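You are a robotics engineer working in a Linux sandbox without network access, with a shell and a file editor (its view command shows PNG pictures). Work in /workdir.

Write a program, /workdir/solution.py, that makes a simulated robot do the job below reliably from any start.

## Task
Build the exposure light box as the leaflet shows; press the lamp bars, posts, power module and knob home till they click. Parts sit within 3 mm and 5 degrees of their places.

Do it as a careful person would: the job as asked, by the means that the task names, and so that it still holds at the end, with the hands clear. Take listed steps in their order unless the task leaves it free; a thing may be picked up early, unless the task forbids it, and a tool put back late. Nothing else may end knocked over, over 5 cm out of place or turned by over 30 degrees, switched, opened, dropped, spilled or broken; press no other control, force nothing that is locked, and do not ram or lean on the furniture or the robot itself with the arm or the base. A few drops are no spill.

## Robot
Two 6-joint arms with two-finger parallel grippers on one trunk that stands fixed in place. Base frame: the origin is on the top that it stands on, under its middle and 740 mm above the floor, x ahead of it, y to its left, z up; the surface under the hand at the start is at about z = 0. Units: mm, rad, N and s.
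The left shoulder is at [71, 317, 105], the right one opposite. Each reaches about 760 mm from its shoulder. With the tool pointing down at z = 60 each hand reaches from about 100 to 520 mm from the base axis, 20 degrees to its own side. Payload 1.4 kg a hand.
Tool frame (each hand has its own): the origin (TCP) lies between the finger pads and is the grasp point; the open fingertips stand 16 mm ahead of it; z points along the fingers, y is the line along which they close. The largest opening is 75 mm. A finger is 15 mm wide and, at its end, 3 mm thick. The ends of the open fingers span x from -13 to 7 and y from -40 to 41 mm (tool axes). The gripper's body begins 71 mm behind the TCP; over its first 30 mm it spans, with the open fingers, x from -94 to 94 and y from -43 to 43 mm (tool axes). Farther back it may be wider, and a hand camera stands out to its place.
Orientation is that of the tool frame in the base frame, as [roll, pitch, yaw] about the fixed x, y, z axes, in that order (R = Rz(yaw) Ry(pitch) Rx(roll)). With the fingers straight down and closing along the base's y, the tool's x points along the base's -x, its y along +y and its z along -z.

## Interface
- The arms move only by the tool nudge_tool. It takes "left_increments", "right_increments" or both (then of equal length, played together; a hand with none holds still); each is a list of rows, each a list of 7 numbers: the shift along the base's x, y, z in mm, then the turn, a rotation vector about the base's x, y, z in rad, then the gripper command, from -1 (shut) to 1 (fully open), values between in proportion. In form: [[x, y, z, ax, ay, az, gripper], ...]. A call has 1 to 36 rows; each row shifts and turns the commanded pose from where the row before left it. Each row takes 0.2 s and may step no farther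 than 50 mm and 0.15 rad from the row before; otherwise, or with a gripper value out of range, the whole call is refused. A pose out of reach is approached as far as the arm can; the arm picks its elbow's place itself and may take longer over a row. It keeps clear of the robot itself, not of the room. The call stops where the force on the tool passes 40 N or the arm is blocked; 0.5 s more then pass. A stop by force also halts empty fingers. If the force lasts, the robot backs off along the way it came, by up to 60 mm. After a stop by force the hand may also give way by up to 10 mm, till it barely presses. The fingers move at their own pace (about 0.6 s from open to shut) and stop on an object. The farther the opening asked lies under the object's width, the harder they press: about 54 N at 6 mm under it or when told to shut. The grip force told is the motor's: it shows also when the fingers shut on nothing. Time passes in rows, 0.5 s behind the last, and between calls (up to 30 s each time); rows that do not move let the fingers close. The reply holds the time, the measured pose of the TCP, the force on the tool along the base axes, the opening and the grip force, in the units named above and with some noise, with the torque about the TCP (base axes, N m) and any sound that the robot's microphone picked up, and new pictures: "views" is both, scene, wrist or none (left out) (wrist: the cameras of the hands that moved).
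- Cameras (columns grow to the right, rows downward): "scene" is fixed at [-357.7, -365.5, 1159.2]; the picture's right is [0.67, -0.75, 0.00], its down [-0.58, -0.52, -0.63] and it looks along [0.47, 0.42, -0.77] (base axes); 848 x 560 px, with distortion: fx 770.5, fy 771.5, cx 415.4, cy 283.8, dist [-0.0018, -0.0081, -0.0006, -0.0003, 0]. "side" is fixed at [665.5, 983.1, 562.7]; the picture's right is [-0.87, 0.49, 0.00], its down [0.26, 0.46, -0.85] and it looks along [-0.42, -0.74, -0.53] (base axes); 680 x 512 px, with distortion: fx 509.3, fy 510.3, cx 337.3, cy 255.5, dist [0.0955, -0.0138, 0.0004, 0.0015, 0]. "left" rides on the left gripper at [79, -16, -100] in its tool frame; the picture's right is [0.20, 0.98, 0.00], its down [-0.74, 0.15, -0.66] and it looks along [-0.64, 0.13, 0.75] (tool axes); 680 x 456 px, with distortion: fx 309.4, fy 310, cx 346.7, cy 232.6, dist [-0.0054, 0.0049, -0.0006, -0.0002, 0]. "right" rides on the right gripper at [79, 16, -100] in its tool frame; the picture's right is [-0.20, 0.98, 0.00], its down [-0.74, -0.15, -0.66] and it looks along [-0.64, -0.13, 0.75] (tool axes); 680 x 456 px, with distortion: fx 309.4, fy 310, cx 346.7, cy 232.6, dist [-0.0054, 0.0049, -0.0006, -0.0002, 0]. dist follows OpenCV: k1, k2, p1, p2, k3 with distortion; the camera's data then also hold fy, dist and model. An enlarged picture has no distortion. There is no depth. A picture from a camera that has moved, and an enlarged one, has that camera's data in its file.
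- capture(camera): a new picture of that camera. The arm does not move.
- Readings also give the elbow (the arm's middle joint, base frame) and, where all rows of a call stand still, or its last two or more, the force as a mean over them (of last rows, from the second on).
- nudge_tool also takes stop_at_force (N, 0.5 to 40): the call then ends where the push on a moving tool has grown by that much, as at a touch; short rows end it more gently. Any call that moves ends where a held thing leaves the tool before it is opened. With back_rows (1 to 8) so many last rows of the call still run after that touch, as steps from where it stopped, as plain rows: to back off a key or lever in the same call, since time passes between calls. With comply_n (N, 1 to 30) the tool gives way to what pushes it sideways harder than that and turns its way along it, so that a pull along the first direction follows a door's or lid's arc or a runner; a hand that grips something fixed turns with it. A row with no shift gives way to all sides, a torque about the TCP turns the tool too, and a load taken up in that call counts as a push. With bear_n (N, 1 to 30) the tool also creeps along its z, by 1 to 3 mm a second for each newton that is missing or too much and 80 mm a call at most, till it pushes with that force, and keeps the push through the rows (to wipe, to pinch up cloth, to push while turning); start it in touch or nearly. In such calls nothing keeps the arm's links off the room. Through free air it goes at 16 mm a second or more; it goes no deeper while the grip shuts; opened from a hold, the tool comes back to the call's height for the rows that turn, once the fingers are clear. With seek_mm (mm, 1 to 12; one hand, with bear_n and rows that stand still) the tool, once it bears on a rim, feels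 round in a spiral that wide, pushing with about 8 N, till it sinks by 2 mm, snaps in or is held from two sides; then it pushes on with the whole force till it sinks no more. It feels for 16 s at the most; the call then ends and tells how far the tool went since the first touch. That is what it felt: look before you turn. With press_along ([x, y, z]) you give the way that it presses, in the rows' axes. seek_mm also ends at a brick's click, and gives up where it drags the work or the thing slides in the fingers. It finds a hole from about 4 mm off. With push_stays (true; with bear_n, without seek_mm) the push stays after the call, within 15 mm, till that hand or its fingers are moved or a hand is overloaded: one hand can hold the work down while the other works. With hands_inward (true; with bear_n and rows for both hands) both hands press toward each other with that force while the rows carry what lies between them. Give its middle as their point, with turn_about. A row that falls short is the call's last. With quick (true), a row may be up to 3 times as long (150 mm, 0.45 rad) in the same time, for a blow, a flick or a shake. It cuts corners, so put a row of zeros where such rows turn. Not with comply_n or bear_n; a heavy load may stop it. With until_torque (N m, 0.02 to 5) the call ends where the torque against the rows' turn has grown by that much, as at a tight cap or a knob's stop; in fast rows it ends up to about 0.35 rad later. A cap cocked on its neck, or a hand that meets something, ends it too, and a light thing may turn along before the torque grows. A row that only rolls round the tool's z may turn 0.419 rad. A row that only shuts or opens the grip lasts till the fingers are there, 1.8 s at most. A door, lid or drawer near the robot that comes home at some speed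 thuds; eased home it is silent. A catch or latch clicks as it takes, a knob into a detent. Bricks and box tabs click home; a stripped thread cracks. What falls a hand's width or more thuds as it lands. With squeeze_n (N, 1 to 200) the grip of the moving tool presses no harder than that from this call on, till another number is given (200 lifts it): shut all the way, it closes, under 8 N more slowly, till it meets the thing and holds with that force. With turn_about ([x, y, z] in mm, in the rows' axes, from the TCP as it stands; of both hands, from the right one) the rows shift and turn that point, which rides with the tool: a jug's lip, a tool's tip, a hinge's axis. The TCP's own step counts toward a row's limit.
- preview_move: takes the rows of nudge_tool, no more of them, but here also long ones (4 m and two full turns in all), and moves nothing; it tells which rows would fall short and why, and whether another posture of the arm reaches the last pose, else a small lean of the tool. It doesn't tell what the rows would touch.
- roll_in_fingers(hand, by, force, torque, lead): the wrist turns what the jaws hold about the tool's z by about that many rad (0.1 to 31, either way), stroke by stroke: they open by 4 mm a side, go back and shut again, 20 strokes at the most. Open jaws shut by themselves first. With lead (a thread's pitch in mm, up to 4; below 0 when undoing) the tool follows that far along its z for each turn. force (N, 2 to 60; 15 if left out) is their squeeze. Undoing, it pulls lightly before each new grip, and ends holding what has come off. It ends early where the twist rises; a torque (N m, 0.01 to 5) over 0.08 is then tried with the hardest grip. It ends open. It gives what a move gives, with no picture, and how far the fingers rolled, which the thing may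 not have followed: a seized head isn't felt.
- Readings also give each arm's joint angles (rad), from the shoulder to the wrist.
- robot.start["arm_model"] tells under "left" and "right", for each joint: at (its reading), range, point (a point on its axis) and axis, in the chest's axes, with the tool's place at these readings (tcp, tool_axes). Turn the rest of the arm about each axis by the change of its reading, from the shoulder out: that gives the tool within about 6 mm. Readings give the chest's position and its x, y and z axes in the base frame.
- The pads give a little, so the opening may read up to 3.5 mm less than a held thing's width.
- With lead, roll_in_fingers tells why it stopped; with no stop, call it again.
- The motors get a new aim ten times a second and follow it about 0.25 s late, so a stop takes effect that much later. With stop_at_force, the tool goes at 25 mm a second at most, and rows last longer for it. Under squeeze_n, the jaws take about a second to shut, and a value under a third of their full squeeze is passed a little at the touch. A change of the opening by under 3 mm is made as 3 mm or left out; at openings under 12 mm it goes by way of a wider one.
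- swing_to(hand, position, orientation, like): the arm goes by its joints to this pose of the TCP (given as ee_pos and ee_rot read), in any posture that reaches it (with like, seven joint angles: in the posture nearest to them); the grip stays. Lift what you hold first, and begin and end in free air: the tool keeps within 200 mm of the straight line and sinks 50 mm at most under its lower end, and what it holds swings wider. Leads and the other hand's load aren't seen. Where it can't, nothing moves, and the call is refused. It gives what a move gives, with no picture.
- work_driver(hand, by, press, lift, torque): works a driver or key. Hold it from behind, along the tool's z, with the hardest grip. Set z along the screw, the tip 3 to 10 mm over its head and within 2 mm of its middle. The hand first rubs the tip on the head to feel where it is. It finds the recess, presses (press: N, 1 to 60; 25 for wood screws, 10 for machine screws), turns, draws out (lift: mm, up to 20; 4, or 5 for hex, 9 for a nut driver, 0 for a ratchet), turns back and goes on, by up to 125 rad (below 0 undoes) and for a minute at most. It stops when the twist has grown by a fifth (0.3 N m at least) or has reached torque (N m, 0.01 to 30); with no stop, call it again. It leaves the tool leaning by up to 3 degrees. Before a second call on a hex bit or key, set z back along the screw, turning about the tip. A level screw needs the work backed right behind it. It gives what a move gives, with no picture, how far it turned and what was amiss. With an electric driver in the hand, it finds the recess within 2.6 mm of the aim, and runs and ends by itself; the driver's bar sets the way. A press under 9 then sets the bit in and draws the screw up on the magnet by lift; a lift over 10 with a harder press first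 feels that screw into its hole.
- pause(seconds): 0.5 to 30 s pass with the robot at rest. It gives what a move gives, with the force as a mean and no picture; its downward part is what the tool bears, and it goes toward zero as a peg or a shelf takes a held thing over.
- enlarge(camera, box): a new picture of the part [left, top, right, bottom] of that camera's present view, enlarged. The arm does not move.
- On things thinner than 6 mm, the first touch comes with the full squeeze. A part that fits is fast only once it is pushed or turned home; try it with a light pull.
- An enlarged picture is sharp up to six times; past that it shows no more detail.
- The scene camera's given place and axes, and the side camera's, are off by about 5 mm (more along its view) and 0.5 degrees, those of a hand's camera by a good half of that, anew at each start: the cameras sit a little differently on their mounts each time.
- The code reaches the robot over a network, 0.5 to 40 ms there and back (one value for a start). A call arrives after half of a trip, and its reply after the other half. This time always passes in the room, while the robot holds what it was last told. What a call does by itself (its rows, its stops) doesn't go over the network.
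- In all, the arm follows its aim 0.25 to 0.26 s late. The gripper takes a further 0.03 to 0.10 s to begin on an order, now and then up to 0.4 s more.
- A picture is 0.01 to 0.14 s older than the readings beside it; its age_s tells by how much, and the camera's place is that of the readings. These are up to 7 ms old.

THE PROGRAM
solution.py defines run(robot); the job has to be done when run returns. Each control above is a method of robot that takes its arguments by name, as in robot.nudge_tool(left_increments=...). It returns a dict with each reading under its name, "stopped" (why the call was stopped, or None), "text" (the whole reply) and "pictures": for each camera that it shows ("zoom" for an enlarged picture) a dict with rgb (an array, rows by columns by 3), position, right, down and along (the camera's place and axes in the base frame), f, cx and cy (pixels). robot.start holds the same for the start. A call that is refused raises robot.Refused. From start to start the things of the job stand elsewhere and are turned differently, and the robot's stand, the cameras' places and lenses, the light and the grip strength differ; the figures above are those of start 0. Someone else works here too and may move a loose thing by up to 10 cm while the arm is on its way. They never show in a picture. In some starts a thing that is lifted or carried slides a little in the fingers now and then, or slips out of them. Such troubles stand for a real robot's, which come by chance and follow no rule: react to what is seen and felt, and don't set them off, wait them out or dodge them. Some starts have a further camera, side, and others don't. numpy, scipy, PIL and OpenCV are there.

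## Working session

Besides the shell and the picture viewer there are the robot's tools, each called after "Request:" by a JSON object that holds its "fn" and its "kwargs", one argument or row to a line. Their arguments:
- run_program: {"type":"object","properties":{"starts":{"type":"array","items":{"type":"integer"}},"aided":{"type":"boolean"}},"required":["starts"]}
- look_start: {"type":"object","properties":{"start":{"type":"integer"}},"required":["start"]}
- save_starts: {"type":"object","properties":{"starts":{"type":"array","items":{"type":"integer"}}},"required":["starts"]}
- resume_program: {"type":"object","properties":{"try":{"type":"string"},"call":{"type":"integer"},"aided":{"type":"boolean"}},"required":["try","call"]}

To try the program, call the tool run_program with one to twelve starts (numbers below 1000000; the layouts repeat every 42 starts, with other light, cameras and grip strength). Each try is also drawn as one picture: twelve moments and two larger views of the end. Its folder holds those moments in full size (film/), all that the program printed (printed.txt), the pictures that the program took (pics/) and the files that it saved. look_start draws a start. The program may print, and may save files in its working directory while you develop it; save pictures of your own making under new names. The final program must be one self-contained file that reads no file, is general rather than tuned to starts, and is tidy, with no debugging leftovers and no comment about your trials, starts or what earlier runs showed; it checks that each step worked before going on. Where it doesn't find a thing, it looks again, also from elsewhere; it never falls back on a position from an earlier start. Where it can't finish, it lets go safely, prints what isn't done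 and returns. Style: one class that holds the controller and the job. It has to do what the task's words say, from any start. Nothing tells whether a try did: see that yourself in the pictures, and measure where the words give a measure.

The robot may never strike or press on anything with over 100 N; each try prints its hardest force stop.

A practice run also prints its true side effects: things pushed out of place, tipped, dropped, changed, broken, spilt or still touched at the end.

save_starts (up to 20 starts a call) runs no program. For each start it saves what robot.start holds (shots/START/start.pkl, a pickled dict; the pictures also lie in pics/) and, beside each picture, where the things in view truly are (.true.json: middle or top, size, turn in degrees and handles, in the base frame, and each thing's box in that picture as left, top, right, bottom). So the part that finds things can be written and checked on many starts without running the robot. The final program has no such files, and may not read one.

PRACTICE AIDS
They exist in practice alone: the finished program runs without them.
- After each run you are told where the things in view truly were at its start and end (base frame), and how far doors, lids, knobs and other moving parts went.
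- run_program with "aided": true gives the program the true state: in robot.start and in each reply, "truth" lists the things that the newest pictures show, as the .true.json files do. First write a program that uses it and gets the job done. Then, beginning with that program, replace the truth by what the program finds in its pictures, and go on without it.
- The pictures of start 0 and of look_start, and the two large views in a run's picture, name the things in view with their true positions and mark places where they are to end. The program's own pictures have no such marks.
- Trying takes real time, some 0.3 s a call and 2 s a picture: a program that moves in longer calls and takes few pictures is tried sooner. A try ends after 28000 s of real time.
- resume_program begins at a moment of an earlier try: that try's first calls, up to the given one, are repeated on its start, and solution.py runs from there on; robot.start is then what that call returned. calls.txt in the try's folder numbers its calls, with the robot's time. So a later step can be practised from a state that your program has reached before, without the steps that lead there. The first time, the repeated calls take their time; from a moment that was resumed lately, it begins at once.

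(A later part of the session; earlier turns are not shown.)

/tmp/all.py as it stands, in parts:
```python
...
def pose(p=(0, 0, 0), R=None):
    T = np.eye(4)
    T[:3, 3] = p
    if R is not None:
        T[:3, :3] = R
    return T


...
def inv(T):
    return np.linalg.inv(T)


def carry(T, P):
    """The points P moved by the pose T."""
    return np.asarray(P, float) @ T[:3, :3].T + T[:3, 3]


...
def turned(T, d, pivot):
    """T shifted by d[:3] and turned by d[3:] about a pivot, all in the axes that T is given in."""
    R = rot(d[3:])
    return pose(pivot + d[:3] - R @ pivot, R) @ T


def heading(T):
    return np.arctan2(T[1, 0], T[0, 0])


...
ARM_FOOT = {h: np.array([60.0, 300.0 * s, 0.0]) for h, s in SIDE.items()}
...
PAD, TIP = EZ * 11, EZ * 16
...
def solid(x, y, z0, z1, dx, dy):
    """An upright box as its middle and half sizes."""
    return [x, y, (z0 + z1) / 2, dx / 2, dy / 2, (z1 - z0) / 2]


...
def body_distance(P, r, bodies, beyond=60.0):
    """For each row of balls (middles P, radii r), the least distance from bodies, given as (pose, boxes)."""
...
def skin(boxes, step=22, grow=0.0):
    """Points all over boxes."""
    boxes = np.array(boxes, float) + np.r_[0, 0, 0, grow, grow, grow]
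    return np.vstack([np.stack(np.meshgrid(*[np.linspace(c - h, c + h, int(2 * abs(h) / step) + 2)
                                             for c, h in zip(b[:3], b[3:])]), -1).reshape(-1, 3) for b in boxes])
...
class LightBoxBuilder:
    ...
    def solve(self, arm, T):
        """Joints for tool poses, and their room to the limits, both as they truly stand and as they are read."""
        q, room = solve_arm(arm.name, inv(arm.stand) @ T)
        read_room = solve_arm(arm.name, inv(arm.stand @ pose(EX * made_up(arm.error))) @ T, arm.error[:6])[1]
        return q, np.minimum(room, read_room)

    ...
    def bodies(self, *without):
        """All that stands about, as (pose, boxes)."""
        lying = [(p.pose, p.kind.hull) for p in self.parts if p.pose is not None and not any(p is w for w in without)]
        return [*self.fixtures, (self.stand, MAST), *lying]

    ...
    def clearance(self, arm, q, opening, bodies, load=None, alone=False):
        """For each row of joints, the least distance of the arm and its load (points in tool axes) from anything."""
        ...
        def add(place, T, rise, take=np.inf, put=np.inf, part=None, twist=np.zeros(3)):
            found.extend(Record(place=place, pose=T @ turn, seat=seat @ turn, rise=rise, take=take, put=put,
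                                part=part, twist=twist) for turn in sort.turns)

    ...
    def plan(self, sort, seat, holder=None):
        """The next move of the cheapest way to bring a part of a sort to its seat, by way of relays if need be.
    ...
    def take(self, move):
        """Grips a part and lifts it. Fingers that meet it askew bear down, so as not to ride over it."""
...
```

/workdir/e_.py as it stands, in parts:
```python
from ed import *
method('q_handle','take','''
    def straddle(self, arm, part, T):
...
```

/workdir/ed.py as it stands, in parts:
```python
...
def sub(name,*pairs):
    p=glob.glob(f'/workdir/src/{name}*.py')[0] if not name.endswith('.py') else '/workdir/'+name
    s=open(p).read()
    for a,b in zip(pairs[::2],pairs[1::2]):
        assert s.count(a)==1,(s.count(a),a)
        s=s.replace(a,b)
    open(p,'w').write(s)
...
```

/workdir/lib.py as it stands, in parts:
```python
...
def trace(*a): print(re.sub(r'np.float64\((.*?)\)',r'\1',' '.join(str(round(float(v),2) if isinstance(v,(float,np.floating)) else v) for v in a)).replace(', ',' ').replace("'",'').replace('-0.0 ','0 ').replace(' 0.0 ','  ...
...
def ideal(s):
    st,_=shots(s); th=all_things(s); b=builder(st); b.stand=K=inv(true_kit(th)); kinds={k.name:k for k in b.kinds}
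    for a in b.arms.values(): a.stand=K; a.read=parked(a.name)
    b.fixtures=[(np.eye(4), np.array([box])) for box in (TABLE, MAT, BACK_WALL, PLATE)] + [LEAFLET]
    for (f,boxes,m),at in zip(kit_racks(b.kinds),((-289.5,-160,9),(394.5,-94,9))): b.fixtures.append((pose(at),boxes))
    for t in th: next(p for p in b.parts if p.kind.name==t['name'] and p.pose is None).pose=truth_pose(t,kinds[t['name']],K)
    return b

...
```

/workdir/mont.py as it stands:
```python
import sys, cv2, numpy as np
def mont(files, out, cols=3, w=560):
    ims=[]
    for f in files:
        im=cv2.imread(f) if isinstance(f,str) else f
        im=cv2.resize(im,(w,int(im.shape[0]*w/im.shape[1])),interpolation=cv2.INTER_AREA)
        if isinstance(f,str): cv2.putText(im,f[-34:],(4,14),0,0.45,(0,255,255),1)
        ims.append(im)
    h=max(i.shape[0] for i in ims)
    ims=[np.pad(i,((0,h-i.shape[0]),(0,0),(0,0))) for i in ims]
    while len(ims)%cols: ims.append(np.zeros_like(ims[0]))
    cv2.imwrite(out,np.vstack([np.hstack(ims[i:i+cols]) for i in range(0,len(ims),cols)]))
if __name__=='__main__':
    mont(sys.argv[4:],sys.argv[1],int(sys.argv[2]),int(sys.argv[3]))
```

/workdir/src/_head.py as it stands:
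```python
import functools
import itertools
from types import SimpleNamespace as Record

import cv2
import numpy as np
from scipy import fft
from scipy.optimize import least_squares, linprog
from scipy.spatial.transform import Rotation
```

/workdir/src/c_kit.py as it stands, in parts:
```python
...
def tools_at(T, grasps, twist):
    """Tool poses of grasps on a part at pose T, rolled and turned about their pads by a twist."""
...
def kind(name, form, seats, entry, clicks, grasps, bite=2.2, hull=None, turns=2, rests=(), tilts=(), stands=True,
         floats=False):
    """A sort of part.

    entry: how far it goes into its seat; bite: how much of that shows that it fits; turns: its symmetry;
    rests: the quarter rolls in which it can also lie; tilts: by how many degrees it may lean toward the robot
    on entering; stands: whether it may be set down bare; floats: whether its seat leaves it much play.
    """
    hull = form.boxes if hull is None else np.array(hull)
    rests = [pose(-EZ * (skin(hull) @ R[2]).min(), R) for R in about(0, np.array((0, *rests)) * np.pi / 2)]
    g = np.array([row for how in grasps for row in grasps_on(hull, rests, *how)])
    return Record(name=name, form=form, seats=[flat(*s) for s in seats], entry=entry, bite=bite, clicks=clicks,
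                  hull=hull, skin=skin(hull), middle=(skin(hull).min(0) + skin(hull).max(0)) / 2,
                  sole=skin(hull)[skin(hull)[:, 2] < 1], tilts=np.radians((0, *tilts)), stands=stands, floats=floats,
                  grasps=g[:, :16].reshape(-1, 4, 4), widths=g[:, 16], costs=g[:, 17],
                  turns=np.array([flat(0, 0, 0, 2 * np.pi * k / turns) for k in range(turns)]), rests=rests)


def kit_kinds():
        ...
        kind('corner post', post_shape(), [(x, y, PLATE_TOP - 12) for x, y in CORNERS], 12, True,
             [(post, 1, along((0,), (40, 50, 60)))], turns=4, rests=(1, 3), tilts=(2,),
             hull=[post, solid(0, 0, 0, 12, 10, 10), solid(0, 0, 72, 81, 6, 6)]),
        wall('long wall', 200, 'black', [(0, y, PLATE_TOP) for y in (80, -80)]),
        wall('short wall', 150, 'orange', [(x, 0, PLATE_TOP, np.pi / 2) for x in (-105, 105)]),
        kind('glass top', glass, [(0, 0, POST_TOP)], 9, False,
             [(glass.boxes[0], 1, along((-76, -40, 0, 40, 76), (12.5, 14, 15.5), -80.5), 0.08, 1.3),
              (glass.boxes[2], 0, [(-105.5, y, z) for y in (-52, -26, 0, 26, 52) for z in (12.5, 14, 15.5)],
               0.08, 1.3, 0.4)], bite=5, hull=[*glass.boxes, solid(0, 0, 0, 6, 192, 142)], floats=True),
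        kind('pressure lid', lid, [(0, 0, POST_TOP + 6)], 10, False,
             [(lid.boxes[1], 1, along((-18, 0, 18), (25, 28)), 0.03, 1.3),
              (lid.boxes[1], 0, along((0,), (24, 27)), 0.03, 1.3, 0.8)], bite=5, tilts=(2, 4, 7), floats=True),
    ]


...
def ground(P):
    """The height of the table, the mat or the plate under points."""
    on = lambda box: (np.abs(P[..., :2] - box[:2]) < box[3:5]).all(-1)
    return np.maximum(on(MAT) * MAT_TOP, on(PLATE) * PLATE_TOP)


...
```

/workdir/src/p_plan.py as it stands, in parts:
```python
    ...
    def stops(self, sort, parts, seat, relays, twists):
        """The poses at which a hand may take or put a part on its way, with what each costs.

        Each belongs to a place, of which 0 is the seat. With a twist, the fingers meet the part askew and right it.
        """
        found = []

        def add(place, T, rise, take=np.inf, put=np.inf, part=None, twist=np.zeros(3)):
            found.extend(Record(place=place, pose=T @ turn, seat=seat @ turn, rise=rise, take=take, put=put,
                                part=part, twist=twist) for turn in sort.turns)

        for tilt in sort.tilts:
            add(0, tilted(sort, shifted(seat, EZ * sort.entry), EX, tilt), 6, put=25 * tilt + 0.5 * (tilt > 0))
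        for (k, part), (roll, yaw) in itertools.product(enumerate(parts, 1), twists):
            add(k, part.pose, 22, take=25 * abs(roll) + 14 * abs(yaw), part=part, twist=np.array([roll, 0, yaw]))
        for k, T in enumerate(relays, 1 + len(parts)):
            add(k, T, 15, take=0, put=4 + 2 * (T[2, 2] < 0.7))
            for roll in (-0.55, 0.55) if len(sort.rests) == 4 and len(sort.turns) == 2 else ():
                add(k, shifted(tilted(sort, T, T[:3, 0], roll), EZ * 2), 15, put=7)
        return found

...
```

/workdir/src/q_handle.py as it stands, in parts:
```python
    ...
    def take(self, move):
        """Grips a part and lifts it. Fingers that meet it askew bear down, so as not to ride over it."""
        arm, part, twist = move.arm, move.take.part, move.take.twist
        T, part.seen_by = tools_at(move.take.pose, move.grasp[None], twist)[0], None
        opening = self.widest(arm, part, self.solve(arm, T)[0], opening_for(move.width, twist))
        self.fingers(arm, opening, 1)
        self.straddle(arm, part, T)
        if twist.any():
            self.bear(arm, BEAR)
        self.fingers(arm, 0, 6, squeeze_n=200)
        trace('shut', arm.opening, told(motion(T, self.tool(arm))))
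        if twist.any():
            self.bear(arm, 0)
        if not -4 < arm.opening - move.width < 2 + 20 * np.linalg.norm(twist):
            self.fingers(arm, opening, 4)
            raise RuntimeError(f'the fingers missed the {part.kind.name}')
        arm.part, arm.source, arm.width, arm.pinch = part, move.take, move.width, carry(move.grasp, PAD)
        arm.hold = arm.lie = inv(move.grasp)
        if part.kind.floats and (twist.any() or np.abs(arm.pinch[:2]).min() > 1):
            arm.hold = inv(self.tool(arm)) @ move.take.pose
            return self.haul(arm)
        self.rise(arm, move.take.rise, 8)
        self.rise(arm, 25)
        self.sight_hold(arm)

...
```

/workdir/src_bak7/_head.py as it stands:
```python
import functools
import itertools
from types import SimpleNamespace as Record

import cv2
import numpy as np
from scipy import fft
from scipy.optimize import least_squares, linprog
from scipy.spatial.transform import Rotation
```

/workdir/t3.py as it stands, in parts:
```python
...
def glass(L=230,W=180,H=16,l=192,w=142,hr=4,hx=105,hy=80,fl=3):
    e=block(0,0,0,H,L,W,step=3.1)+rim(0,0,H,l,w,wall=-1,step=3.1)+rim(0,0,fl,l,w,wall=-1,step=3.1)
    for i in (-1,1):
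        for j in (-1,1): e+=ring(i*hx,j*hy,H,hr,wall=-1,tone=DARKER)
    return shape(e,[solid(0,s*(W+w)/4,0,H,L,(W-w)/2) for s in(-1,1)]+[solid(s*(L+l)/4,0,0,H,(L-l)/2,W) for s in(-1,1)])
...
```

```bash
cd /workdir && cat mock.py e9.py rec.py final.py tr.sh lib.py; ls runs | tail -20; free -m; nproc
```

```text
# kinematic dry run of the job flow (no physics, no vision): python3 mock.py START
import sys,lib
from lib import *
s=int(sys.argv[1]); b=ideal(s); lines=[]
lib.trace=lambda *a: lines.append(a); lib.told=lambda d:d; lib.off=lambda *a:''; lib.checkpoint=lambda b:0
class M:
    Refused=ValueError
    def __init__(m): m.T={h:tool_pose(h,parked(h)) for h in SIDE}; m.o={h:11. for h in SIDE}; m.t=0; m.n=0; m.w=0
    def nudge_tool(m,**k):
        r=dict(stopped=None,text='',heard='snap'); m.n+=1
        for h in SIDE:
            for row in k.get(h+'_increments',[]):
                m.T[h]=turned(m.T[h],np.array(row[:6]),m.T[h][:3,3]); m.o[h]=(row[6]+1)*37.5 if row[6]>-1 else m.w-1; m.t+=.2
            q=solve_arm(h,m.T[h])[0]; g=-SIDE[h]
            r.update({h+'_ee_pos':m.T[h][:3,3],h+'_ee_rot':Rotation.from_matrix(m.T[h][:3,:3]).as_euler('xyz'),h+'_ft_force':[0,0,0],h+'_ft_torque':[0,0,0],h+'_opening':m.o[h],h+'_finger_force':50,
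                      h+'_joint angles':[g*q[0],q[1],0,q[2]+np.pi/2,q[3],-g*q[4]+np.pi/2,g*q[5]]})
        m.t+=.5; return r
b.robot=m=M(); b.absorb(m.nudge_tool())
for a in b.arms.values(): a.aim=a.goal=a.read
plan=b.plan
def p(*a,**k):
    r=plan(*a,**k); m.w=r.width if r else m.w; return r
b.find_plate=b.survey=lambda:0; b.plan=p; b.pictures=lambda *a,**k:[]
lib.examine=lambda form,T,*a,**k:Record(pose=T,share=1,colour=1,amount=500,doubt=np.zeros(6),views=[],seen={},evidence=100)
import time; t=time.time()
try: b.build()
except BaseException:
    for l in lines[-4:]: print(*l)
    raise
for l in lines:
    if l[0] in sys.argv[2:]: print(*l)
print(s,'ok',m.n,'calls',round(m.t),'s; cpu',round(time.time()-t),sum(l[0]=='travel:' for l in lines),'detours')


def run(robot):
    if robot.start['t']>5:
        r,n=open('/workdir/resume.txt').read().split(); b=restore(robot,r,int(n)); b.absorb(robot.start)
        LightBoxBuilder.find_plate=LightBoxBuilder.survey=lambda b:None
    else:
        b=LightBoxBuilder(robot); s=LightBoxBuilder.survey; LightBoxBuilder.survey=lambda b:(s(b),tie_truth(b))
    b.build()


# ---- development recorder
import pickle as _pickle, time as _time, traceback as _tb
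_R=None
np.set_printoptions(precision=2,suppress=True,linewidth=220)
_tf=open('trace.txt','w')
import re as _re
def trace(*a):
    print(_re.sub(r'np.float64\((.*?)\)',r'\1',f'[{_R.n-1} t{_R.t:.0f}] '+' '.join(str(round(float(v),2) if isinstance(v,(float,np.floating)) else v) for v in a)).replace(', ',' ').replace("'",'').replace('-0.0 ','0 ').replace(' 0.0 ',' 0 '),file=_tf,flush=True)
class _Rec:
    def __init__(s, robot):
        s.r=robot; s.start=robot.start; s.Refused=robot.Refused; s.n=0; s.t=0; s.truth=None; s.seen={}; s.f=open('log.pkl','wb'); s.put('start',{},robot.start,0)
    def put(s,name,kw,r,dt):
        if isinstance(r,dict):
            s.t=r.get('t',s.t); s.truth=r.get('truth') or s.truth; s.last=r; s.seen.update({(t['name'],*t['centre']):t for t in s.truth or []})
            r=dict(r); r['pictures']={k:dict(p,rgb=cv2.imencode('.jpg',np.ascontiguousarray(p['rgb'][...,::-1]),[1,97,cv2.IMWRITE_JPEG_SAMPLING_FACTOR,cv2.IMWRITE_JPEG_SAMPLING_FACTOR_444])[1]) for k,p in (r.get('pictures') or {}).items()}
        _pickle.dump((s.n,name,kw,r,dt),s.f); s.f.flush(); s.n+=1
    def __getattr__(s,name):
        def call(**kw):
            t=_time.time(); r=getattr(s.r,name)(**kw); s.put(name,kw,r,_time.time()-t); return r
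        return call
_run=run
def run(robot):
    global _R
    _R=_Rec(robot); _run(_R)

def told(d): return (np.asarray(d)*[1,1,1,57.3,57.3,57.3]).round(1).tolist()
def off(b,sort,T):
    """estimate minus truth (middle xyz, yaw), and true tilt"""
    th=[t for t in (_R.truth or []) if t['name']==sort.name]
    if not th or not hasattr(b,'K'): return ''
    mid=sort.middle.copy(); mid[2]=th[0]['size'][2]/2; c=carry(T,mid)
    t=min(th,key=lambda t:np.linalg.norm(c-carry(b.K,t['centre']))); n=360/len(sort.turns)
    return (c-carry(b.K,t['centre'])).round(1).tolist(), round(float((np.degrees(heading(T)-heading(b.K))-t['yaw']+n/2)%n-n/2),1), t['tilt']
def tie_truth(b):
    A=[];B=[]
    for t in _R.seen.values():
        c=carry(b.arms['left'].stand,t['centre']); P=[carry(p.pose,p.kind.middle) for p in b.parts if p.kind.name==t['name'] and p.pose is not None]
        p=min(P,key=lambda p:np.linalg.norm(p-c)) if P else c+99
        if np.linalg.norm(p-c)<26: A.append(t['centre'][0]+1j*t['centre'][1]); B.append(p[0]+1j*p[1])
    if len(A)>3:
        A,B=np.array(A),np.array(B); w=np.ones(len(A))
        for _ in range(8):
            a,c=np.average(A,weights=w),np.average(B,weights=w); y=np.angle((w*(B-c)*(A-a).conj()).sum()); o=c-a*np.exp(1j*y); w=1/(1+abs(A*np.exp(1j*y)+o-B)**2)
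        b.K=flat(o.real,o.imag,0,y)
def checkpoint(b):
    d={k:v for k,v in vars(b).items() if k not in('robot','plate','kinds')}
    kinds=[p.kind for p in b.parts]
    for p in b.parts: p.kind=Record(name=p.kind.name)
    d['cameras']={k:Record(**{a:v for a,v in vars(c).items() if a not in('image','gx','gy')}) for k,c in b.cameras.items()}
    import gzip
    _pickle.dump(d,gzip.open(f'state_{_R.n-1}.gz','wb',1)); trace('CP')
    for p,k in zip(b.parts,kinds): p.kind=k
def restore(robot,run,n):
    import gzip
    b=LightBoxBuilder.__new__(LightBoxBuilder); vars(b).update(_pickle.load(gzip.open(f'/workdir/runs/{run}/state_{n}.gz'))); b.robot=robot; _R.n=n+1
    b.plate,b.kinds=plate_shape(),kit_kinds()
    for p in b.parts: p.kind=next(k for k in b.kinds if k.name==p.kind.name)
    if 'sightings' in vars(b):
        for a in b.arms.values():
            own=[s for s in b.sightings if s.arm is a]; a.sightings=own[:-1]; read,a.read=a.read,own[-1].read; a.error=np.zeros(24)
            b.refit(a,own[-1].eye,np.zeros((6,6)),np.zeros(3)); a.read=read
        del b.sightings
    for a in b.arms.values(): 
        if a.part and not hasattr(a,'lie'): a.lie=a.hold; a.pinch=carry(inv(a.hold),PAD)*(1,0,1)
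    for p in b.parts:
        if p.seat is not None and p.kind.clicks: p.pose[2,3]=p.seat[2,3]=p.kind.seats[0][2,3]
    return b
# writes the clean solution.py
import glob,re,ast
s=''.join(open(f).read() for f in ['/workdir/src/_head.py']+sorted(glob.glob('/workdir/src/[a-y]*.py')))
s=''.join(l for l in s.splitlines(True) if not re.match(r'\s*(trace|checkpoint)\(',l) and not l.rstrip().endswith('# DEV'))
s+='\n\ndef run(robot):\n    LightBoxBuilder(robot).build()\n'
ast.parse(s); open('/workdir/solution.py','w').write(s); print(len(s.splitlines()),'lines; long:',[i+1 for i,l in enumerate(s.splitlines()) if len(l)>120])
#!/bin/bash
# tr.sh RUN [from [to]] : condensed trace
python3 - "$@" <<'P'
import sys,re
r=sys.argv[1]; lo=int(sys.argv[2]) if len(sys.argv)>2 else 0; hi=int(sys.argv[3]) if len(sys.argv)>3 else 1e9
for l in open(f'/workdir/runs/{r}/trace.txt'):
    m=re.match(r'\[(\d+) ',l)
    if not m or not lo<=int(m[1])<=hi or l.strip().endswith('CP') or ' press ' in l: continue
    l=re.sub(r'\((\w)\w+ (\d+) ([\d.]+) \[.*?\]\)',r'\1\2:\3',l); l=re.sub(r' reg \[.*?\] moved',' moved',l); l=re.sub(r' sd \[.*?\]','',l)
    print(l.strip().replace('0.','.')[:200] if 0 else re.sub(r'(?<![\d])0\.','.',l.strip())[:200])
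P
import glob
_src=''.join(open(f).read() for f in ['/workdir/src/_head.py']+sorted(glob.glob('/workdir/src/[a-y]*.py')))
open('/tmp/all.py','w').write(_src); exec(compile(_src,'/tmp/all.py','exec'))
np.set_printoptions(precision=2,suppress=True,linewidth=170)
import pickle, json, os
def load(run):
    d=f'/workdir/runs/{run}' if os.path.isdir(f'/workdir/runs/{run}') else sorted(glob.glob(f'/workdir/runs/{run}*'))[-1]
    out=[]
    with open(d+'/log.pkl','rb') as f:
        while True:
            try: out.append(pickle.load(f))
            except Exception: break
    return out
def dec(p):
    return dict(p,rgb=np.ascontiguousarray(cv2.imdecode(p['rgb'],1)[...,::-1])) if p['rgb'].ndim<3 else p
def overlay(shot, items, scale=2, crop=None):
    im=np.clip(shot.image[...,::-1],0,255).astype(np.uint8).copy()
    im[shot.hidden>0]=(im[shot.hidden>0]*0.75+np.array([50,0,0])).astype(np.uint8)
    im=cv2.resize(im,None,fx=scale,fy=scale,interpolation=cv2.INTER_CUBIC)
    for k,(form,idx,T) in enumerate(items):
        if len(idx)<2: continue
        uv,n=drawn(shot,form,idx,T); t,_,q,_=match_edges(shot,form,idx,T,1.7)
        for p,tt,qq in zip(uv,t,q):
            c=(0,255,0) if qq>0.15 and np.linalg.norm(p-tt)<1.2 else (0,0,255)
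            cv2.circle(im,tuple(int(round(v)) for v in ((p+.5)*scale-.5)*8),8,c,-1,cv2.LINE_AA,3)
    if crop is not None: im=im[int(crop[1]*scale):int(crop[3]*scale),int(crop[0]*scale):int(crop[2]*scale)]
    return im
def readT(r,h): return pose(r[h+'_ee_pos'],Rotation.from_euler('xyz',r[h+'_ee_rot']).as_matrix())
from mont import mont
def bundle(builder, p0, items, iters=4, reach=3, fixed=(), quiet=False):
    """items: list of [shot, T_cam_obj, bodies(in object frame)]"""
    p=dict(p0); names=[k for k in p if k not in fixed]
    for it in range(iters):
        form=builder(**p); dforms=[builder(**{**p,k:p[k]+1e-4}) for k in names]
        H=np.eye(len(names))*1e-2; g=np.zeros(len(names))
        for item in items:
            shot,T,bodies=item; shot.pose=inv(T); idx=showing(shot,form,np.eye(4),bodies)
            if len(idx)<10: continue
            x,_,s=fit_edges([(shot,form,idx,lambda x:nudged(T,x))],[10]*3+[.02]*3,(reach,reach)); T=item[1]=nudged(T,x)
            t,n,q,room=match_edges(shot,form,idx,T,reach)
            f=lambda F,TT:((project(shot,carry(TT,F.points[idx]))-t)*n).sum(1)
            r=f(form,T); w=q*room/(1+(r/(reach/2))**2)**2
            A=np.stack([(f(F,T)-r)/1e-4 for F in dforms],1); B=np.stack([(f(form,nudged(T,d))-r)/1e-4 for d in np.eye(6)*1e-4],1)
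            A=A-B@np.linalg.solve(B.T@(B*w[:,None])+1e-6*np.eye(6),B.T@(A*w[:,None]))
            H+=A.T@(A*w[:,None]); g+=A.T@(w*r)
        d=-np.linalg.solve(H,g); sd=np.sqrt(np.diag(inv(H)))
        for k,dd in zip(names,d): p[k]+=dd
    if not quiet: print({k:f'{p[k]:.2f}+-{s:.2f}' for k,s in zip(names,sd)})
    return p
def true_kit(things):
    P=np.array([t['centre'][:2] for t in things if t['name']=='corner post']); Wl=np.array([t['centre'][:2] for t in things if 'wall' in t['name']])
    a,b=np.array([394.5,-94]),np.array([-289.5,-160]); d=P.mean(0)-Wl.mean(0)
    yaw=np.arctan2(d[1],d[0])-np.arctan2(*(a-b)[::-1]); o=(P.mean(0)+Wl.mean(0))/2-rot(EZ*yaw)[:2,:2]@((a+b)/2)
    return flat(*o,0,yaw)
def shots(s):
    return pickle.load(open(f'/workdir/shots/{s}/start.pkl','rb')), json.load(open(f'/workdir/shots/{s}/pics/000_scene.true.json'))['things']
import re
def trace(*a): print(re.sub(r'np.float64\((.*?)\)',r'\1',' '.join(str(round(float(v),2) if isinstance(v,(float,np.floating)) else v) for v in a)).replace(', ',' ').replace("'",'').replace('-0.0 ','0 ').replace(' 0.0 ',' 0 '))
def builder(start):
    return LightBoxBuilder(Record(start=start))
def fat(d):
    s=Record(**d); s.image=cv2.imdecode(d['image'],-1).astype(np.float32)/200; s.hidden=cv2.imdecode(d['hidden'],-1)
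    s.doubt=HAND_DOUBT if s.name in SIDE else FIXED_DOUBT
    s.gx=cv2.Sobel(s.image,cv2.CV_32F,1,0,scale=0.125); s.gy=cv2.Sobel(s.image,cv2.CV_32F,0,1,scale=0.125); return s
def survey(s,run='011'):
    S=pickle.load(open(f'/workdir/runs/{run}_start{s}/survey.pkl','rb')); return S,[fat(d) for d in S['shots']]
def all_things(s):
    out={}
    for f in glob.glob(f'/workdir/shots/{s}/pics/*.true.json'):
        for t in json.load(open(f))['things']: out[(t['name'],*t['centre'])]=t
    return list(out.values())
def truth_pose(t,sort,K):
    R=rot(EZ*(np.radians(t['yaw'])+heading(K)))@(rot(EX*np.pi/2) if 45<t['tilt']<135 else np.eye(3))
    mid=sort.middle.copy(); mid[2]=t['size'][2]/2
    T=pose(carry(K,t['centre'])-R@mid,R)
    return laid(sort,T) if 2<t['tilt']<45 else T
def sym_gap(k,A,B):
    d=carry(B,k.middle)-carry(A,k.middle); a=min((motion(A@t,B)[3:] for t in k.turns),key=np.linalg.norm); return np.r_[d,np.degrees(a)].round(1)
def crop_overlay(shot,form,T,bodies=(),size=480,pad=12,dots=True):
    C=inv(shot.pose)@T; uv=project(shot,carry(C,form.points)); c=(uv.min(0)+uv.max(0))/2; h=np.ptp(uv,axis=0).max()/2+pad
    h=min(h,340); k=size/(2*h)
    M=np.array([[k,0,-(c[0]-h)*k],[0,k,-(c[1]-h)*k]])
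    src=np.clip((np.clip(shot.image[...,::-1],0,255)/255)**0.75*255,0,255).astype(np.uint8)
    im=cv2.warpAffine(src,M,(size,size),flags=cv2.INTER_CUBIC)
    idx=showing(shot,form,T,bodies)
    if len(idx)>1 and dots:
        p,n=drawn(shot,form,idx,C); sl=max(1.2,0.4*fineness(shot,T[:3,3])); t,q,_=match_edges(shot,form,idx,C,sl+.5)
        for a,tt,qq in zip(p,t,q):
            cv2.circle(im,tuple(int(round(v)) for v in (M@np.r_[a,1])*8),8,(0,255,0) if qq>0.12 and abs(tt)<sl else (0,0,255),-1,cv2.LINE_AA,3)
    return im
def grid(ims,cols,out='m1.png'):
    ims=list(ims); ims+=[ims[0]*0]*(-len(ims)%cols); cv2.imwrite('/workdir/'+out,np.vstack([np.hstack(ims[i:i+cols]) for i in range(0,len(ims),cols)]))
def surveyed(s,run='011'):
    S,sh=survey(s,run); st,_=shots(s); b=builder(st); b.stand=S['stand']
    for k,a in S['arms'].items(): vars(b.arms[k]).update(a)
    b.fixtures=[(np.eye(4), np.array([box])) for box in (TABLE, MAT, BACK_WALL, PLATE)] + [LEAFLET]
    return b,sh
def ideal(s):
    st,_=shots(s); th=all_things(s); b=builder(st); b.stand=K=inv(true_kit(th)); kinds={k.name:k for k in b.kinds}
    for a in b.arms.values(): a.stand=K; a.read=parked(a.name)
    b.fixtures=[(np.eye(4), np.array([box])) for box in (TABLE, MAT, BACK_WALL, PLATE)] + [LEAFLET]
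    for (f,boxes,m),at in zip(kit_racks(b.kinds),((-289.5,-160,9),(394.5,-94,9))): b.fixtures.append((pose(at),boxes))
    for t in th: next(p for p in b.parts if p.kind.name==t['name'] and p.pose is None).pose=truth_pose(t,kinds[t['name']],K)
    return b

_logs={}; _pickle=pickle
def logged(run):
    if run not in _logs: _logs.clear(); _logs[run]={l[0]:l for l in load(run)}
    return _logs[run]
def kit_from_seats(b,L):
    A=[];B=[]
    for t in {(t['name'],*t['centre']):t for n in sorted(L)[-150:] for t in L[n][3].get('truth') or []}.values():
        k=next(k for k in b.kinds if k.name==t['name']); c=carry(b.K,t['centre'])
        for s in k.seats:
            if k.clicks and np.linalg.norm(carry(s,k.middle)-c)<3.5: A.append(t['centre'][0]+1j*t['centre'][1]); B.append(s[0,3]+1j*s[1,3])
    if len(A)<5: return b.K
    A,B=np.array(A),np.array(B); y=np.angle(((B-B.mean())*(A-A.mean()).conj()).sum()); o=B.mean()-A.mean()*np.exp(1j*y); return flat(o.real,o.imag,0,y)
_rec=open('/workdir/rec.py').read(); exec(_rec[_rec.index('def told'):]); _R=Record(n=0,truth=None)
def replay(run,n):
    """builder as at picture call n (state from the checkpoint before); pictures come from the log"""
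    L=logged(run); c=max(k for k in (int(f.split('_')[-1][:-3]) for f in glob.glob(f'/workdir/runs/{run}/state_*.gz')) if k<n)
    while L[n][1]!='nudge_tool': n-=1
    pics={}; m=n+1
    while m in L and L[m][1]!='nudge_tool': pics[L[m][2]['camera']]=dec(list(L[m][3]['pictures'].values())[0]); m+=1
    get=lambda camera,box=None: dict(pictures={'zoom':pics[camera],camera:pics[camera]})
    b=restore(Record(enlarge=get,capture=get,nudge_tool=lambda **k:L[n][3]),run,c); b.absorb(L[n][3]); _R.truth=[t for k in range(n,m) for t in L[k][3].get('truth') or []]
    if hasattr(b,'K'): b.K=kit_from_seats(b,L)
    b.pictures=lambda names,points,margin:b.__dict__.__setitem__('shots',[b.register(b.picture(k,points),points.mean(0)) for k in pics]) or b.shots
    return b
def before(run,n): return max(k for k in (int(f.split('_')[-1][:-3]) for f in glob.glob(f'/workdir/runs/{run}/state_*.gz')) if k<n)
def cmds(run,h,lo,hi):
    L=logged(run); cp=before(run,lo); b=restore(None,run,cp); arm=b.arms[h]; T=tool_pose(h,arm.aim); trace(run,'made up',made_up(arm.error),'bias',arm.bias)
    for n in range(cp+1,hi+1):
        rows=L[n][2].get(h+'_increments')
        if rows:
            for r in rows: T=turned(T,np.array(r[:6]),T[:3,3])
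            b.absorb(L[n][3]); f=lambda q:(q*1000).round().astype(int).tolist()
            if n>=lo: trace(n,len(rows),'cmd',f(solve_arm(h,T)[0]),'read',f(arm.read),'true',f(b.joints(arm)),'cmd-read',told(motion(arm.read_pose,T)),arm.force)
            if L[n][3]['stopped'] or any('out of reach' in k for k in L[n][3]): T=arm.read_pose
019_start5
020_start5
021_start0
021_start1
021_start14
021_start2
022_start0
023_start0
023_start10
023_start11
023_start12
023_start13
023_start15
023_start2
023_start4
023_start6
023_start7
023_start8
023_start9
024_start11
               total        used        free      shared  buff/cache   available
Mem:            3984         351        3532          13         332        3632
Swap:              0           0           0
2
```

```bash
cd /workdir && cat ed.py && python3 - <<'E'
from ed import *
sub('c_kit', """         floats=False):""", """         floats=False, heavy=False):""",
"""    on entering; stands: whether it may be set down bare; floats: whether its seat leaves it much play.
""", """    on entering; stands: whether it may be set down bare; floats: whether its seat leaves it much play;
    heavy: whether it can be lifted only with a square grip in line with its middle.
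""",
"""                  sole=skin(hull)[skin(hull)[:, 2] < 1], tilts=np.radians((0, *tilts)), stands=stands, floats=floats,
                  grasps=""", """                  sole=skin(hull)[skin(hull)[:, 2] < 1], tilts=np.radians((0, *tilts)), stands=stands, floats=floats,
                  heavy=heavy, grasps=""",
"""               0.08, 1.3, 0.4)], bite=5, hull=[*glass.boxes, solid(0, 0, 0, 6, 192, 142)], floats=True),""",
"""               0.08, 1.3, 0.4)], bite=5, hull=[*glass.boxes, solid(0, 0, 0, 6, 192, 142)], floats=True, heavy=True),""")
sub('p_plan', """            add(k, part.pose, 22, take=25 * abs(roll) + 14 * abs(yaw), part=part, twist=np.array([roll, 0, yaw]))
""", """            if not (yaw and sort.heavy):
                add(k, part.pose, 22, take=25 * abs(roll) + 14 * abs(yaw), part=part, twist=np.array([roll, 0, yaw]))
""")
sub('q_handle', "if part.kind.floats and (twist", "if part.kind.heavy and (twist")
E
(timeout 500 python3 mock.py 11 plan haul MISHAP | tail -12 | cut -c1-260) & (timeout 500 python3 mock.py 2 plan haul MISHAP | head -12| cut -c1-360); wait
```

```text
import glob
def sub(name,*pairs):
    p=glob.glob(f'/workdir/src/{name}*.py')[0] if not name.endswith('.py') else '/workdir/'+name
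    s=open(p).read()
    for a,b in zip(pairs[::2],pairs[1::2]):
        assert s.count(a)==1,(s.count(a),a)
        s=s.replace(a,b)
    open(p,'w').write(s)
def method(name,meth,text):
    """replace a whole def (method or function)"""
    import re
    p=glob.glob(f'/workdir/src/{name}*.py')[0]; s=open(p).read()
    m=re.search(r'^( *)def %s\(.*?(?=\n+(?:\1(?:def |# ---|@)|\S)|\n*\Z)'%meth,s,re.S|re.M); assert m,meth
    open(p,'w').write(s[:m.start()]+text.strip('\n')+s[m.end():])
The light box is built.
plan lamp bar 2.4844880442615596 [('right', [272.0, -243.0, 8.0], 6, np.float64(9.1), [0, 0, 0]), ('right', [0.0, 54.0, 33.0], 10, np.float64(3.2), np.float64(0.0))]
plan lamp bar 2.4844880442615596 [('right', [272.0, -243.0, 8.0], 6, np.float64(9.1), [0, 0, 0]), ('right', [0.0, 54.0, 33.0], 10, np.float64(3.2), np.float64(0.0))]
plan lamp bar 1.1626936795365959 [('right', [0.0, 54.0, 33.0], 10, np.float64(3.2), np.float64(0.0))]
plan lamp bar 2.1798313091528243 [('right', [250.0, -121.0, 9.0], 0, np.float64(7.8), [0, 0, 0]), ('right', [0.0, 18.0, 33.0], 0, np.float64(2.8), np.float64(0.0))]
plan lamp bar 2.1798313091528243 [('right', [250.0, -121.0, 9.0], 0, np.float64(7.8), [0, 0, 0]), ('right', [0.0, 18.0, 33.0], 0, np.float64(2.8), np.float64(0.0))]
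plan lamp bar 0.9268435742084175 [('right', [0.0, 18.0, 33.0], 0, np.float64(2.8), np.float64(0.0))]
plan lamp bar 2.1125589883774714 [('right', [249.0, -77.0, 9.0], 0, np.float64(7.8), [0, 0, 0]), ('right', [0.0, -18.0, 33.0], 0, np.float64(2.8), np.float64(0.0))]
plan lamp bar 2.1125589883774714 [('right', [249.0, -77.0, 9.0], 0, np.float64(7.8), [0, 0, 0]), ('right', [0.0, -18.0, 33.0], 0, np.float64(2.8), np.float64(0.0))]
plan lamp bar 0.8123823551288847 [('right', [0.0, -18.0, 33.0], 0, np.float64(2.8), np.float64(0.0))]
plan lamp bar 17.567738805069716 [('right', [465.0, -14.0, 8.0], 10, np.float64(5.3), [0.1, 0.0, 0.0]), ('right', [423.0, -361.0, 6.0], 59, np.float64(0.3), 7), ('right', [423.0, -361.0, 0.0], 0, np.float64(7.8), np.int64(4)), ('right', [0.0, -54.0, 33.0], 0, np.float64(2.8), np.float64(0.0))]
plan lamp bar 3.0913659129990445 [('right', [473.0, -12.0, 0.0], 30, np.float64(6.5), [0, 0, 0]), ('right', [0.0, -54.0, 33.0], 30, np.float64(1.5), np.float64(0.0))]
```

```bash
cd /workdir && cat > t47.py <<'E'
import sys,lib,time
from lib import *
s=int(sys.argv[1]); b=ideal(s)
for k in b.kinds[:6]:
    for p,seat in zip([p for p in b.parts if p.kind is k],k.seats): p.pose=p.seat=seat
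g=b.kinds[6]; part=next(p for p in b.parts if p.kind is g)
print(part.pose[:3,3],np.degrees(heading(part.pose)),[carry(b.stand,f) for f in ARM_FOOT.values()])
t=time.time(); m=b.plan(g,g.seats[0]); print(time.time()-t)
if m: print(m.arm.name,m.take.twist,carry(m.grasp,PAD))
E
for s in 11 17 18 25; do timeout 200 python3 t47.py $s; done
```

```text
[-349.74   58.96    9.  ] 177.2498882293285 [array([ 213.4 , -443.71,    0.  ]), array([691.01, -80.54,   0.  ])]
plan glass top 14.62 [(left [-350.0 59.0 9.0] 50 1.2 [-0.3 0 0.0]) (left [0.0 0 102.0] 50 13.5 0.0)]
0.7649624347686768
left [-0.3  0.   0. ] [ 40.  -80.5  14. ]
[-355.08   57.85    9.  ] 72.6571619755041 [array([  92.56, -393.22,    0.  ]), array([ 689.64, -334.08,    0.  ])]
plan glass top 2.69 [(left [-355.0 58.0 9.0] 40 5.0 [0 0 0]) (left [0.0 0 102.0] 40 12.7 0.0)]
0.22083139419555664
left [0 0 0] [-105.5    0.    12.5]
[-355.48   50.52    9.  ] 91.197201555159 [array([  60.27, -408.9 ,    0.  ]), array([ 654.14, -323.35,    0.  ])]
plan glass top 2.52 [(left [-355.0 51.0 9.0] 30 5.4 [0 0 0]) (left [0.0 0 102.0] 30 12.9 0.0)]
0.2551760673522949
left [0 0 0] [-105.5    0.    12.5]
[-289.56    9.      9.  ] 0.34273327964273553 [array([ 189.15, -449.32,    0.  ]), array([ 690.39, -119.53,    0.  ])]
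plan glass top 2.91 [(left [-290.0 9.0 9.0] 40 5.0 [0 0 0]) (left [0.0 0 102.0] 40 12.7 0.0)]
0.17259478569030762
left [0 0 0] [-105.5    0.    12.5]
```

```bash
cd /workdir && python3 - <<'E'
from ed import *
sub('mock.py',"import time; t=time.time()\n","""import time; t=time.time()
for k in b.kinds[:int(os.environ.get('FROM',0))]:
    for p_,seat in zip([p_ for p_ in b.parts if p_.kind is k],k.seats): p_.pose=p_.seat=seat
_t=trace
lib.trace=lambda *a: (lines.append(a), a[0] in sys.argv[2:] and _t(round(time.time()-t),*a))
""","""for l in lines:
    if l[0] in sys.argv[2:]: print(*l)
""","",
"lib.examine=lambda form,T,*a,**k:Record(pose=T,share=1,colour=1,amount=500,doubt=np.zeros(6),views=[],seen={},evidence=100)",
"lib.examine=lambda form,T,*a,**k:Record(pose=T,share=1,colour=1,amount=500,doubt=np.zeros(6),views=[],seen={},evidence=100+100*any(T is p.pose for p in b.parts))")
E
FROM=6 timeout 200 python3 -u mock.py 11 plan haul MISHAP | cut -c1-260
```

```text
1 plan glass top 14.62 [(left [-350.0 59.0 9.0] 50 1.2 [-0.3 0 0.0]) (left [0.0 0 102.0] 50 13.5 0.0)]
2 plan glass top 14.62 [(left [-350.0 59.0 9.0] 50 1.2 [-0.3 0 0.0]) (left [0.0 0 102.0] 50 13.5 0.0)]
15 plan glass top 14.62 [(left [-350.0 59.0 9.0] 50 1.2 [-0.3 0 0.0]) (left [0.0 0 102.0] 50 13.5 0.0)]
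16 plan glass top 14.62 [(left [-350.0 59.0 9.0] 50 1.2 [-0.3 0 0.0]) (left [0.0 0 102.0] 50 13.5 0.0)]
31 plan glass top 14.62 [(left [-350.0 59.0 9.0] 50 1.2 [-0.3 0 0.0]) (left [0.0 0 102.0] 50 13.5 0.0)]
32 plan glass top 14.62 [(left [-350.0 59.0 9.0] 50 1.2 [-0.3 0 0.0]) (left [0.0 0 102.0] 50 13.5 0.0)]
47 plan glass top 14.62 [(left [-350.0 59.0 9.0] 50 1.2 [-0.3 0 0.0]) (left [0.0 0 102.0] 50 13.5 0.0)]
48 plan glass top 14.62 [(left [-350.0 59.0 9.0] 50 1.2 [-0.3 0 0.0]) (left [0.0 0 102.0] 50 13.5 0.0)]
63 plan glass top 14.62 [(left [-350.0 59.0 9.0] 50 1.2 [-0.3 0 0.0]) (left [0.0 0 102.0] 50 13.5 0.0)]
64 plan glass top 14.62 [(left [-350.0 59.0 9.0] 50 1.2 [-0.3 0 0.0]) (left [0.0 0 102.0] 50 13.5 0.0)]
79 plan glass top 14.62 [(left [-350.0 59.0 9.0] 50 1.2 [-0.3 0 0.0]) (left [0.0 0 102.0] 50 13.5 0.0)]
80 plan glass top 14.62 [(left [-350.0 59.0 9.0] 50 1.2 [-0.3 0 0.0]) (left [0.0 0 102.0] 50 13.5 0.0)]
95 plan glass top 14.62 [(left [-350.0 59.0 9.0] 50 1.2 [-0.3 0 0.0]) (left [0.0 0 102.0] 50 13.5 0.0)]
96 plan glass top 14.62 [(left [-350.0 59.0 9.0] 50 1.2 [-0.3 0 0.0]) (left [0.0 0 102.0] 50 13.5 0.0)]
111 plan glass top 14.62 [(left [-350.0 59.0 9.0] 50 1.2 [-0.3 0 0.0]) (left [0.0 0 102.0] 50 13.5 0.0)]
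112 plan glass top 14.62 [(left [-350.0 59.0 9.0] 50 1.2 [-0.3 0 0.0]) (left [0.0 0 102.0] 50 13.5 0.0)]
Mishap: a glass top gets no nearer to its place
126 MISHAP RuntimeError(a glass top gets no nearer to its place)
127 plan glass top 14.91 [(left [-350.0 59.0 9.0] 50 1.2 [-0.3 0 0.0]) (left [0.0 0 102.0] 50 13.5 0.0)]
128 plan glass top 14.82 [(left [-350.0 59.0 9.0] 50 2.7 [-0.3 0 0.0]) (left [0.0 0 102.0] 50 14.4 0.0)]
142 plan glass top 14.76 [(left [-350.0 59.0 9.0] 50 2.7 [-0.3 0 0.0]) (left [0.0 0 102.0] 50 14.4 0.0)]
143 plan glass top 14.82 [(left [-350.0 59.0 9.0] 50 1.2 [-0.3 0 0.0]) (left [0.0 0 102.0] 50 13.5 0.0)]
158 plan glass top 14.81 [(left [-350.0 59.0 9.0] 50 1.2 [-0.3 0 0.0]) (left [0.0 0 102.0] 50 13.5 0.0)]
159 plan glass top 14.78 [(left [-350.0 59.0 9.0] 50 2.7 [-0.3 0 0.0]) (left [0.0 0 102.0] 50 14.4 0.0)]
174 plan glass top 14.82 [(left [-350.0 59.0 9.0] 50 2.7 [-0.3 0 0.0]) (left [0.0 0 102.0] 50 14.4 0.0)]
175 plan glass top 14.95 [(left [-350.0 59.0 9.0] 50 1.2 [-0.3 0 0.0]) (left [0.0 0 102.0] 50 13.5 0.0)]
189 plan glass top 14.86 [(left [-350.0 59.0 9.0] 50 2.7 [-0.3 0 0.0]) (left [0.0 0 102.0] 50 14.4 0.0)]
190 plan glass top 14.79 [(left [-350.0 59.0 9.0] 50 2.7 [-0.3 0 0.0]) (left [0.0 0 102.0] 50 14.4 0.0)]
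```

```bash
cd /workdir && cat >> t47.py <<'E'
if len(sys.argv)>2:
    arm=m.arm; sort=g; tool=tools_at(m.take.pose,m.grasp[None],m.take.twist)[0]; arm.hold=inv(tool)@m.take.pose; arm.opening=18; bodies=b.bodies(part)
    slid = lambda d: turned(tool, d, carry(tool, PAD))
    def cost(d):
        room = b.solve(arm, slid(d) @ arm.hold @ sort.turns[:, None] @ sort.grasps)[1]
        return (sort.costs + 0.15 / (room.clip(0) + 0.1) - 20 * room.clip(None, 0)).min() + abs(d[5])
    print(cost(np.zeros(6)), body_distance(carry(part.pose, sort.skin)[None], 0, bodies[2:]), len(sort.grasps))
    for d in sorted(b.random.normal(size=(400, 6)) * (60, 60, 0, 0, 0, 0.2), key=cost)[:60:2]:
        tools = np.array([slid(d * share) for share in np.linspace(0.1, 1, 10)])
        (q, room), poses = b.solve(arm, tools), tools @ arm.hold
        trace(d,cost(d),room.min(),np.ptp(ground(poses[:, :3, 3])),body_distance(np.array([carry(T, sort.skin) for T in poses]), 0, bodies[2:]).min(),b.clearance(arm, q, arm.opening, bodies).min())
E
python3 t47.py 11 x; python3 mont.py m1.png 2 700 shots/11/pics/000_scene.png shots/11/pics/000_side.png 2>&1 | tail -1
```

```text
[-349.74   58.96    9.  ] 177.2498882293285 [array([ 213.4 , -443.71,    0.  ]), array([691.01, -80.54,   0.  ])]
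plan glass top 14.62 [(left [-350.0 59.0 9.0] 50 1.2 [-0.3 0 0.0]) (left [0.0 0 102.0] 50 13.5 0.0)]
0.7132842540740967
left [-0.3  0.   0. ] [ 40.  -80.5  14. ]
8.37247604913252 [20.56] 526
[104.22 -71.33   0.    -0.     0.     0.05] 1.53 0.45 0 -2.64 -22.12
[ 84.1  -92.51  -0.    -0.     0.    -0.22] 1.65 0.47 0 -7.96 -22.12
[ 90.61 -83.91   0.     0.    -0.    -0.25] 1.68 0.47 0 -9.0 -22.13
[ 48.34 -83.9    0.     0.    -0.    -0.03] 1.68 0.41 0 -2.5 -18.9
[104.49 -29.1    0.    -0.    -0.    -0.05] 1.69 0.42 0 -11.46 -23.07
[ 59.8  -85.58   0.    -0.     0.    -0.11] 1.71 0.43 0 -6.0 -21.28
[144.21   9.4   -0.     0.    -0.    -0.05] 1.73 0.42 0 -28.45 -23.07
[   6.15 -134.67    0.     -0.      0.      0.07] 1.76 0.41 0 -6.0 1.88
[ 71.46 -50.24   0.     0.    -0.    -0.11] 1.77 0.41 0 -4.51 -22.12
[ 90.47 -71.83  -0.    -0.    -0.    -0.32] 1.77 0.46 0 -9.0 -22.12
[ 32.1  -69.18   0.    -0.     0.    -0.01] 1.81 0.38 0 0.03 -4.23
[ 80.38 -21.69   0.     0.    -0.    -0.05] 1.81 0.38 0 -11.08 -22.12
[ 59.95 -37.59   0.     0.     0.    -0.07] 1.84 0.38 0 -4.97 -22.12
[ 97.92 -11.46   0.    -0.     0.    -0.21] 1.88 0.4 0 -12.41 -23.17
[ 42.77 -74.38   0.    -0.    -0.     0.12] 1.9 0.38 0 -2.5 -16.4
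[ 41.79 -94.91  -0.     0.     0.    -0.31] 1.92 0.43 0 -6.0 -5.32
[ 16.78 -89.54   0.     0.     0.    -0.22] 1.93 0.39 0 -6.0 1.88
[144.71  27.46   0.    -0.    -0.    -0.3 ] 1.96 0.42 0 -39.39 -22.12
[ 31.44 -53.88  -0.     0.     0.    -0.08] 1.97 0.37 0 3.06 -3.59
[ 30.92 -73.85  -0.     0.    -0.     0.11] 2.01 0.37 0 -2.5 -4.47
[107.78  13.61  -0.    -0.     0.    -0.  ] 2.02 0.37 0 -29.59 -22.12
[ 39.28 -84.64  -0.     0.     0.     0.22] 2.04 0.38 0 -2.5 -13.01
[ 84.66 -35.2   -0.     0.     0.     0.18] 2.05 0.38 0 -8.89 -22.12
[ 11.19 -78.46  -0.    -0.    -0.    -0.29] 2.06 0.38 0 -2.5 1.88
[ 87.75 -37.5   -0.    -0.    -0.     0.22] 2.08 0.39 0 -8.8 -22.12
[ -0.45 -83.82  -0.     0.    -0.    -0.2 ] 2.1 0.37 0 -2.5 1.88
[ 32.62 -42.16   0.    -0.     0.    -0.21] 2.1 0.37 0 0.22 -2.66
[ 28.04 -47.78  -0.    -0.    -0.    -0.12] 2.11 0.36 0 1.65 -0.06
[ 65.59 -13.16  -0.     0.    -0.    -0.05] 2.13 0.36 0 -12.75 -22.12
[ 78.71 -57.15   0.     0.    -0.     0.31] 2.18 0.39 0 -2.5 -22.12
```

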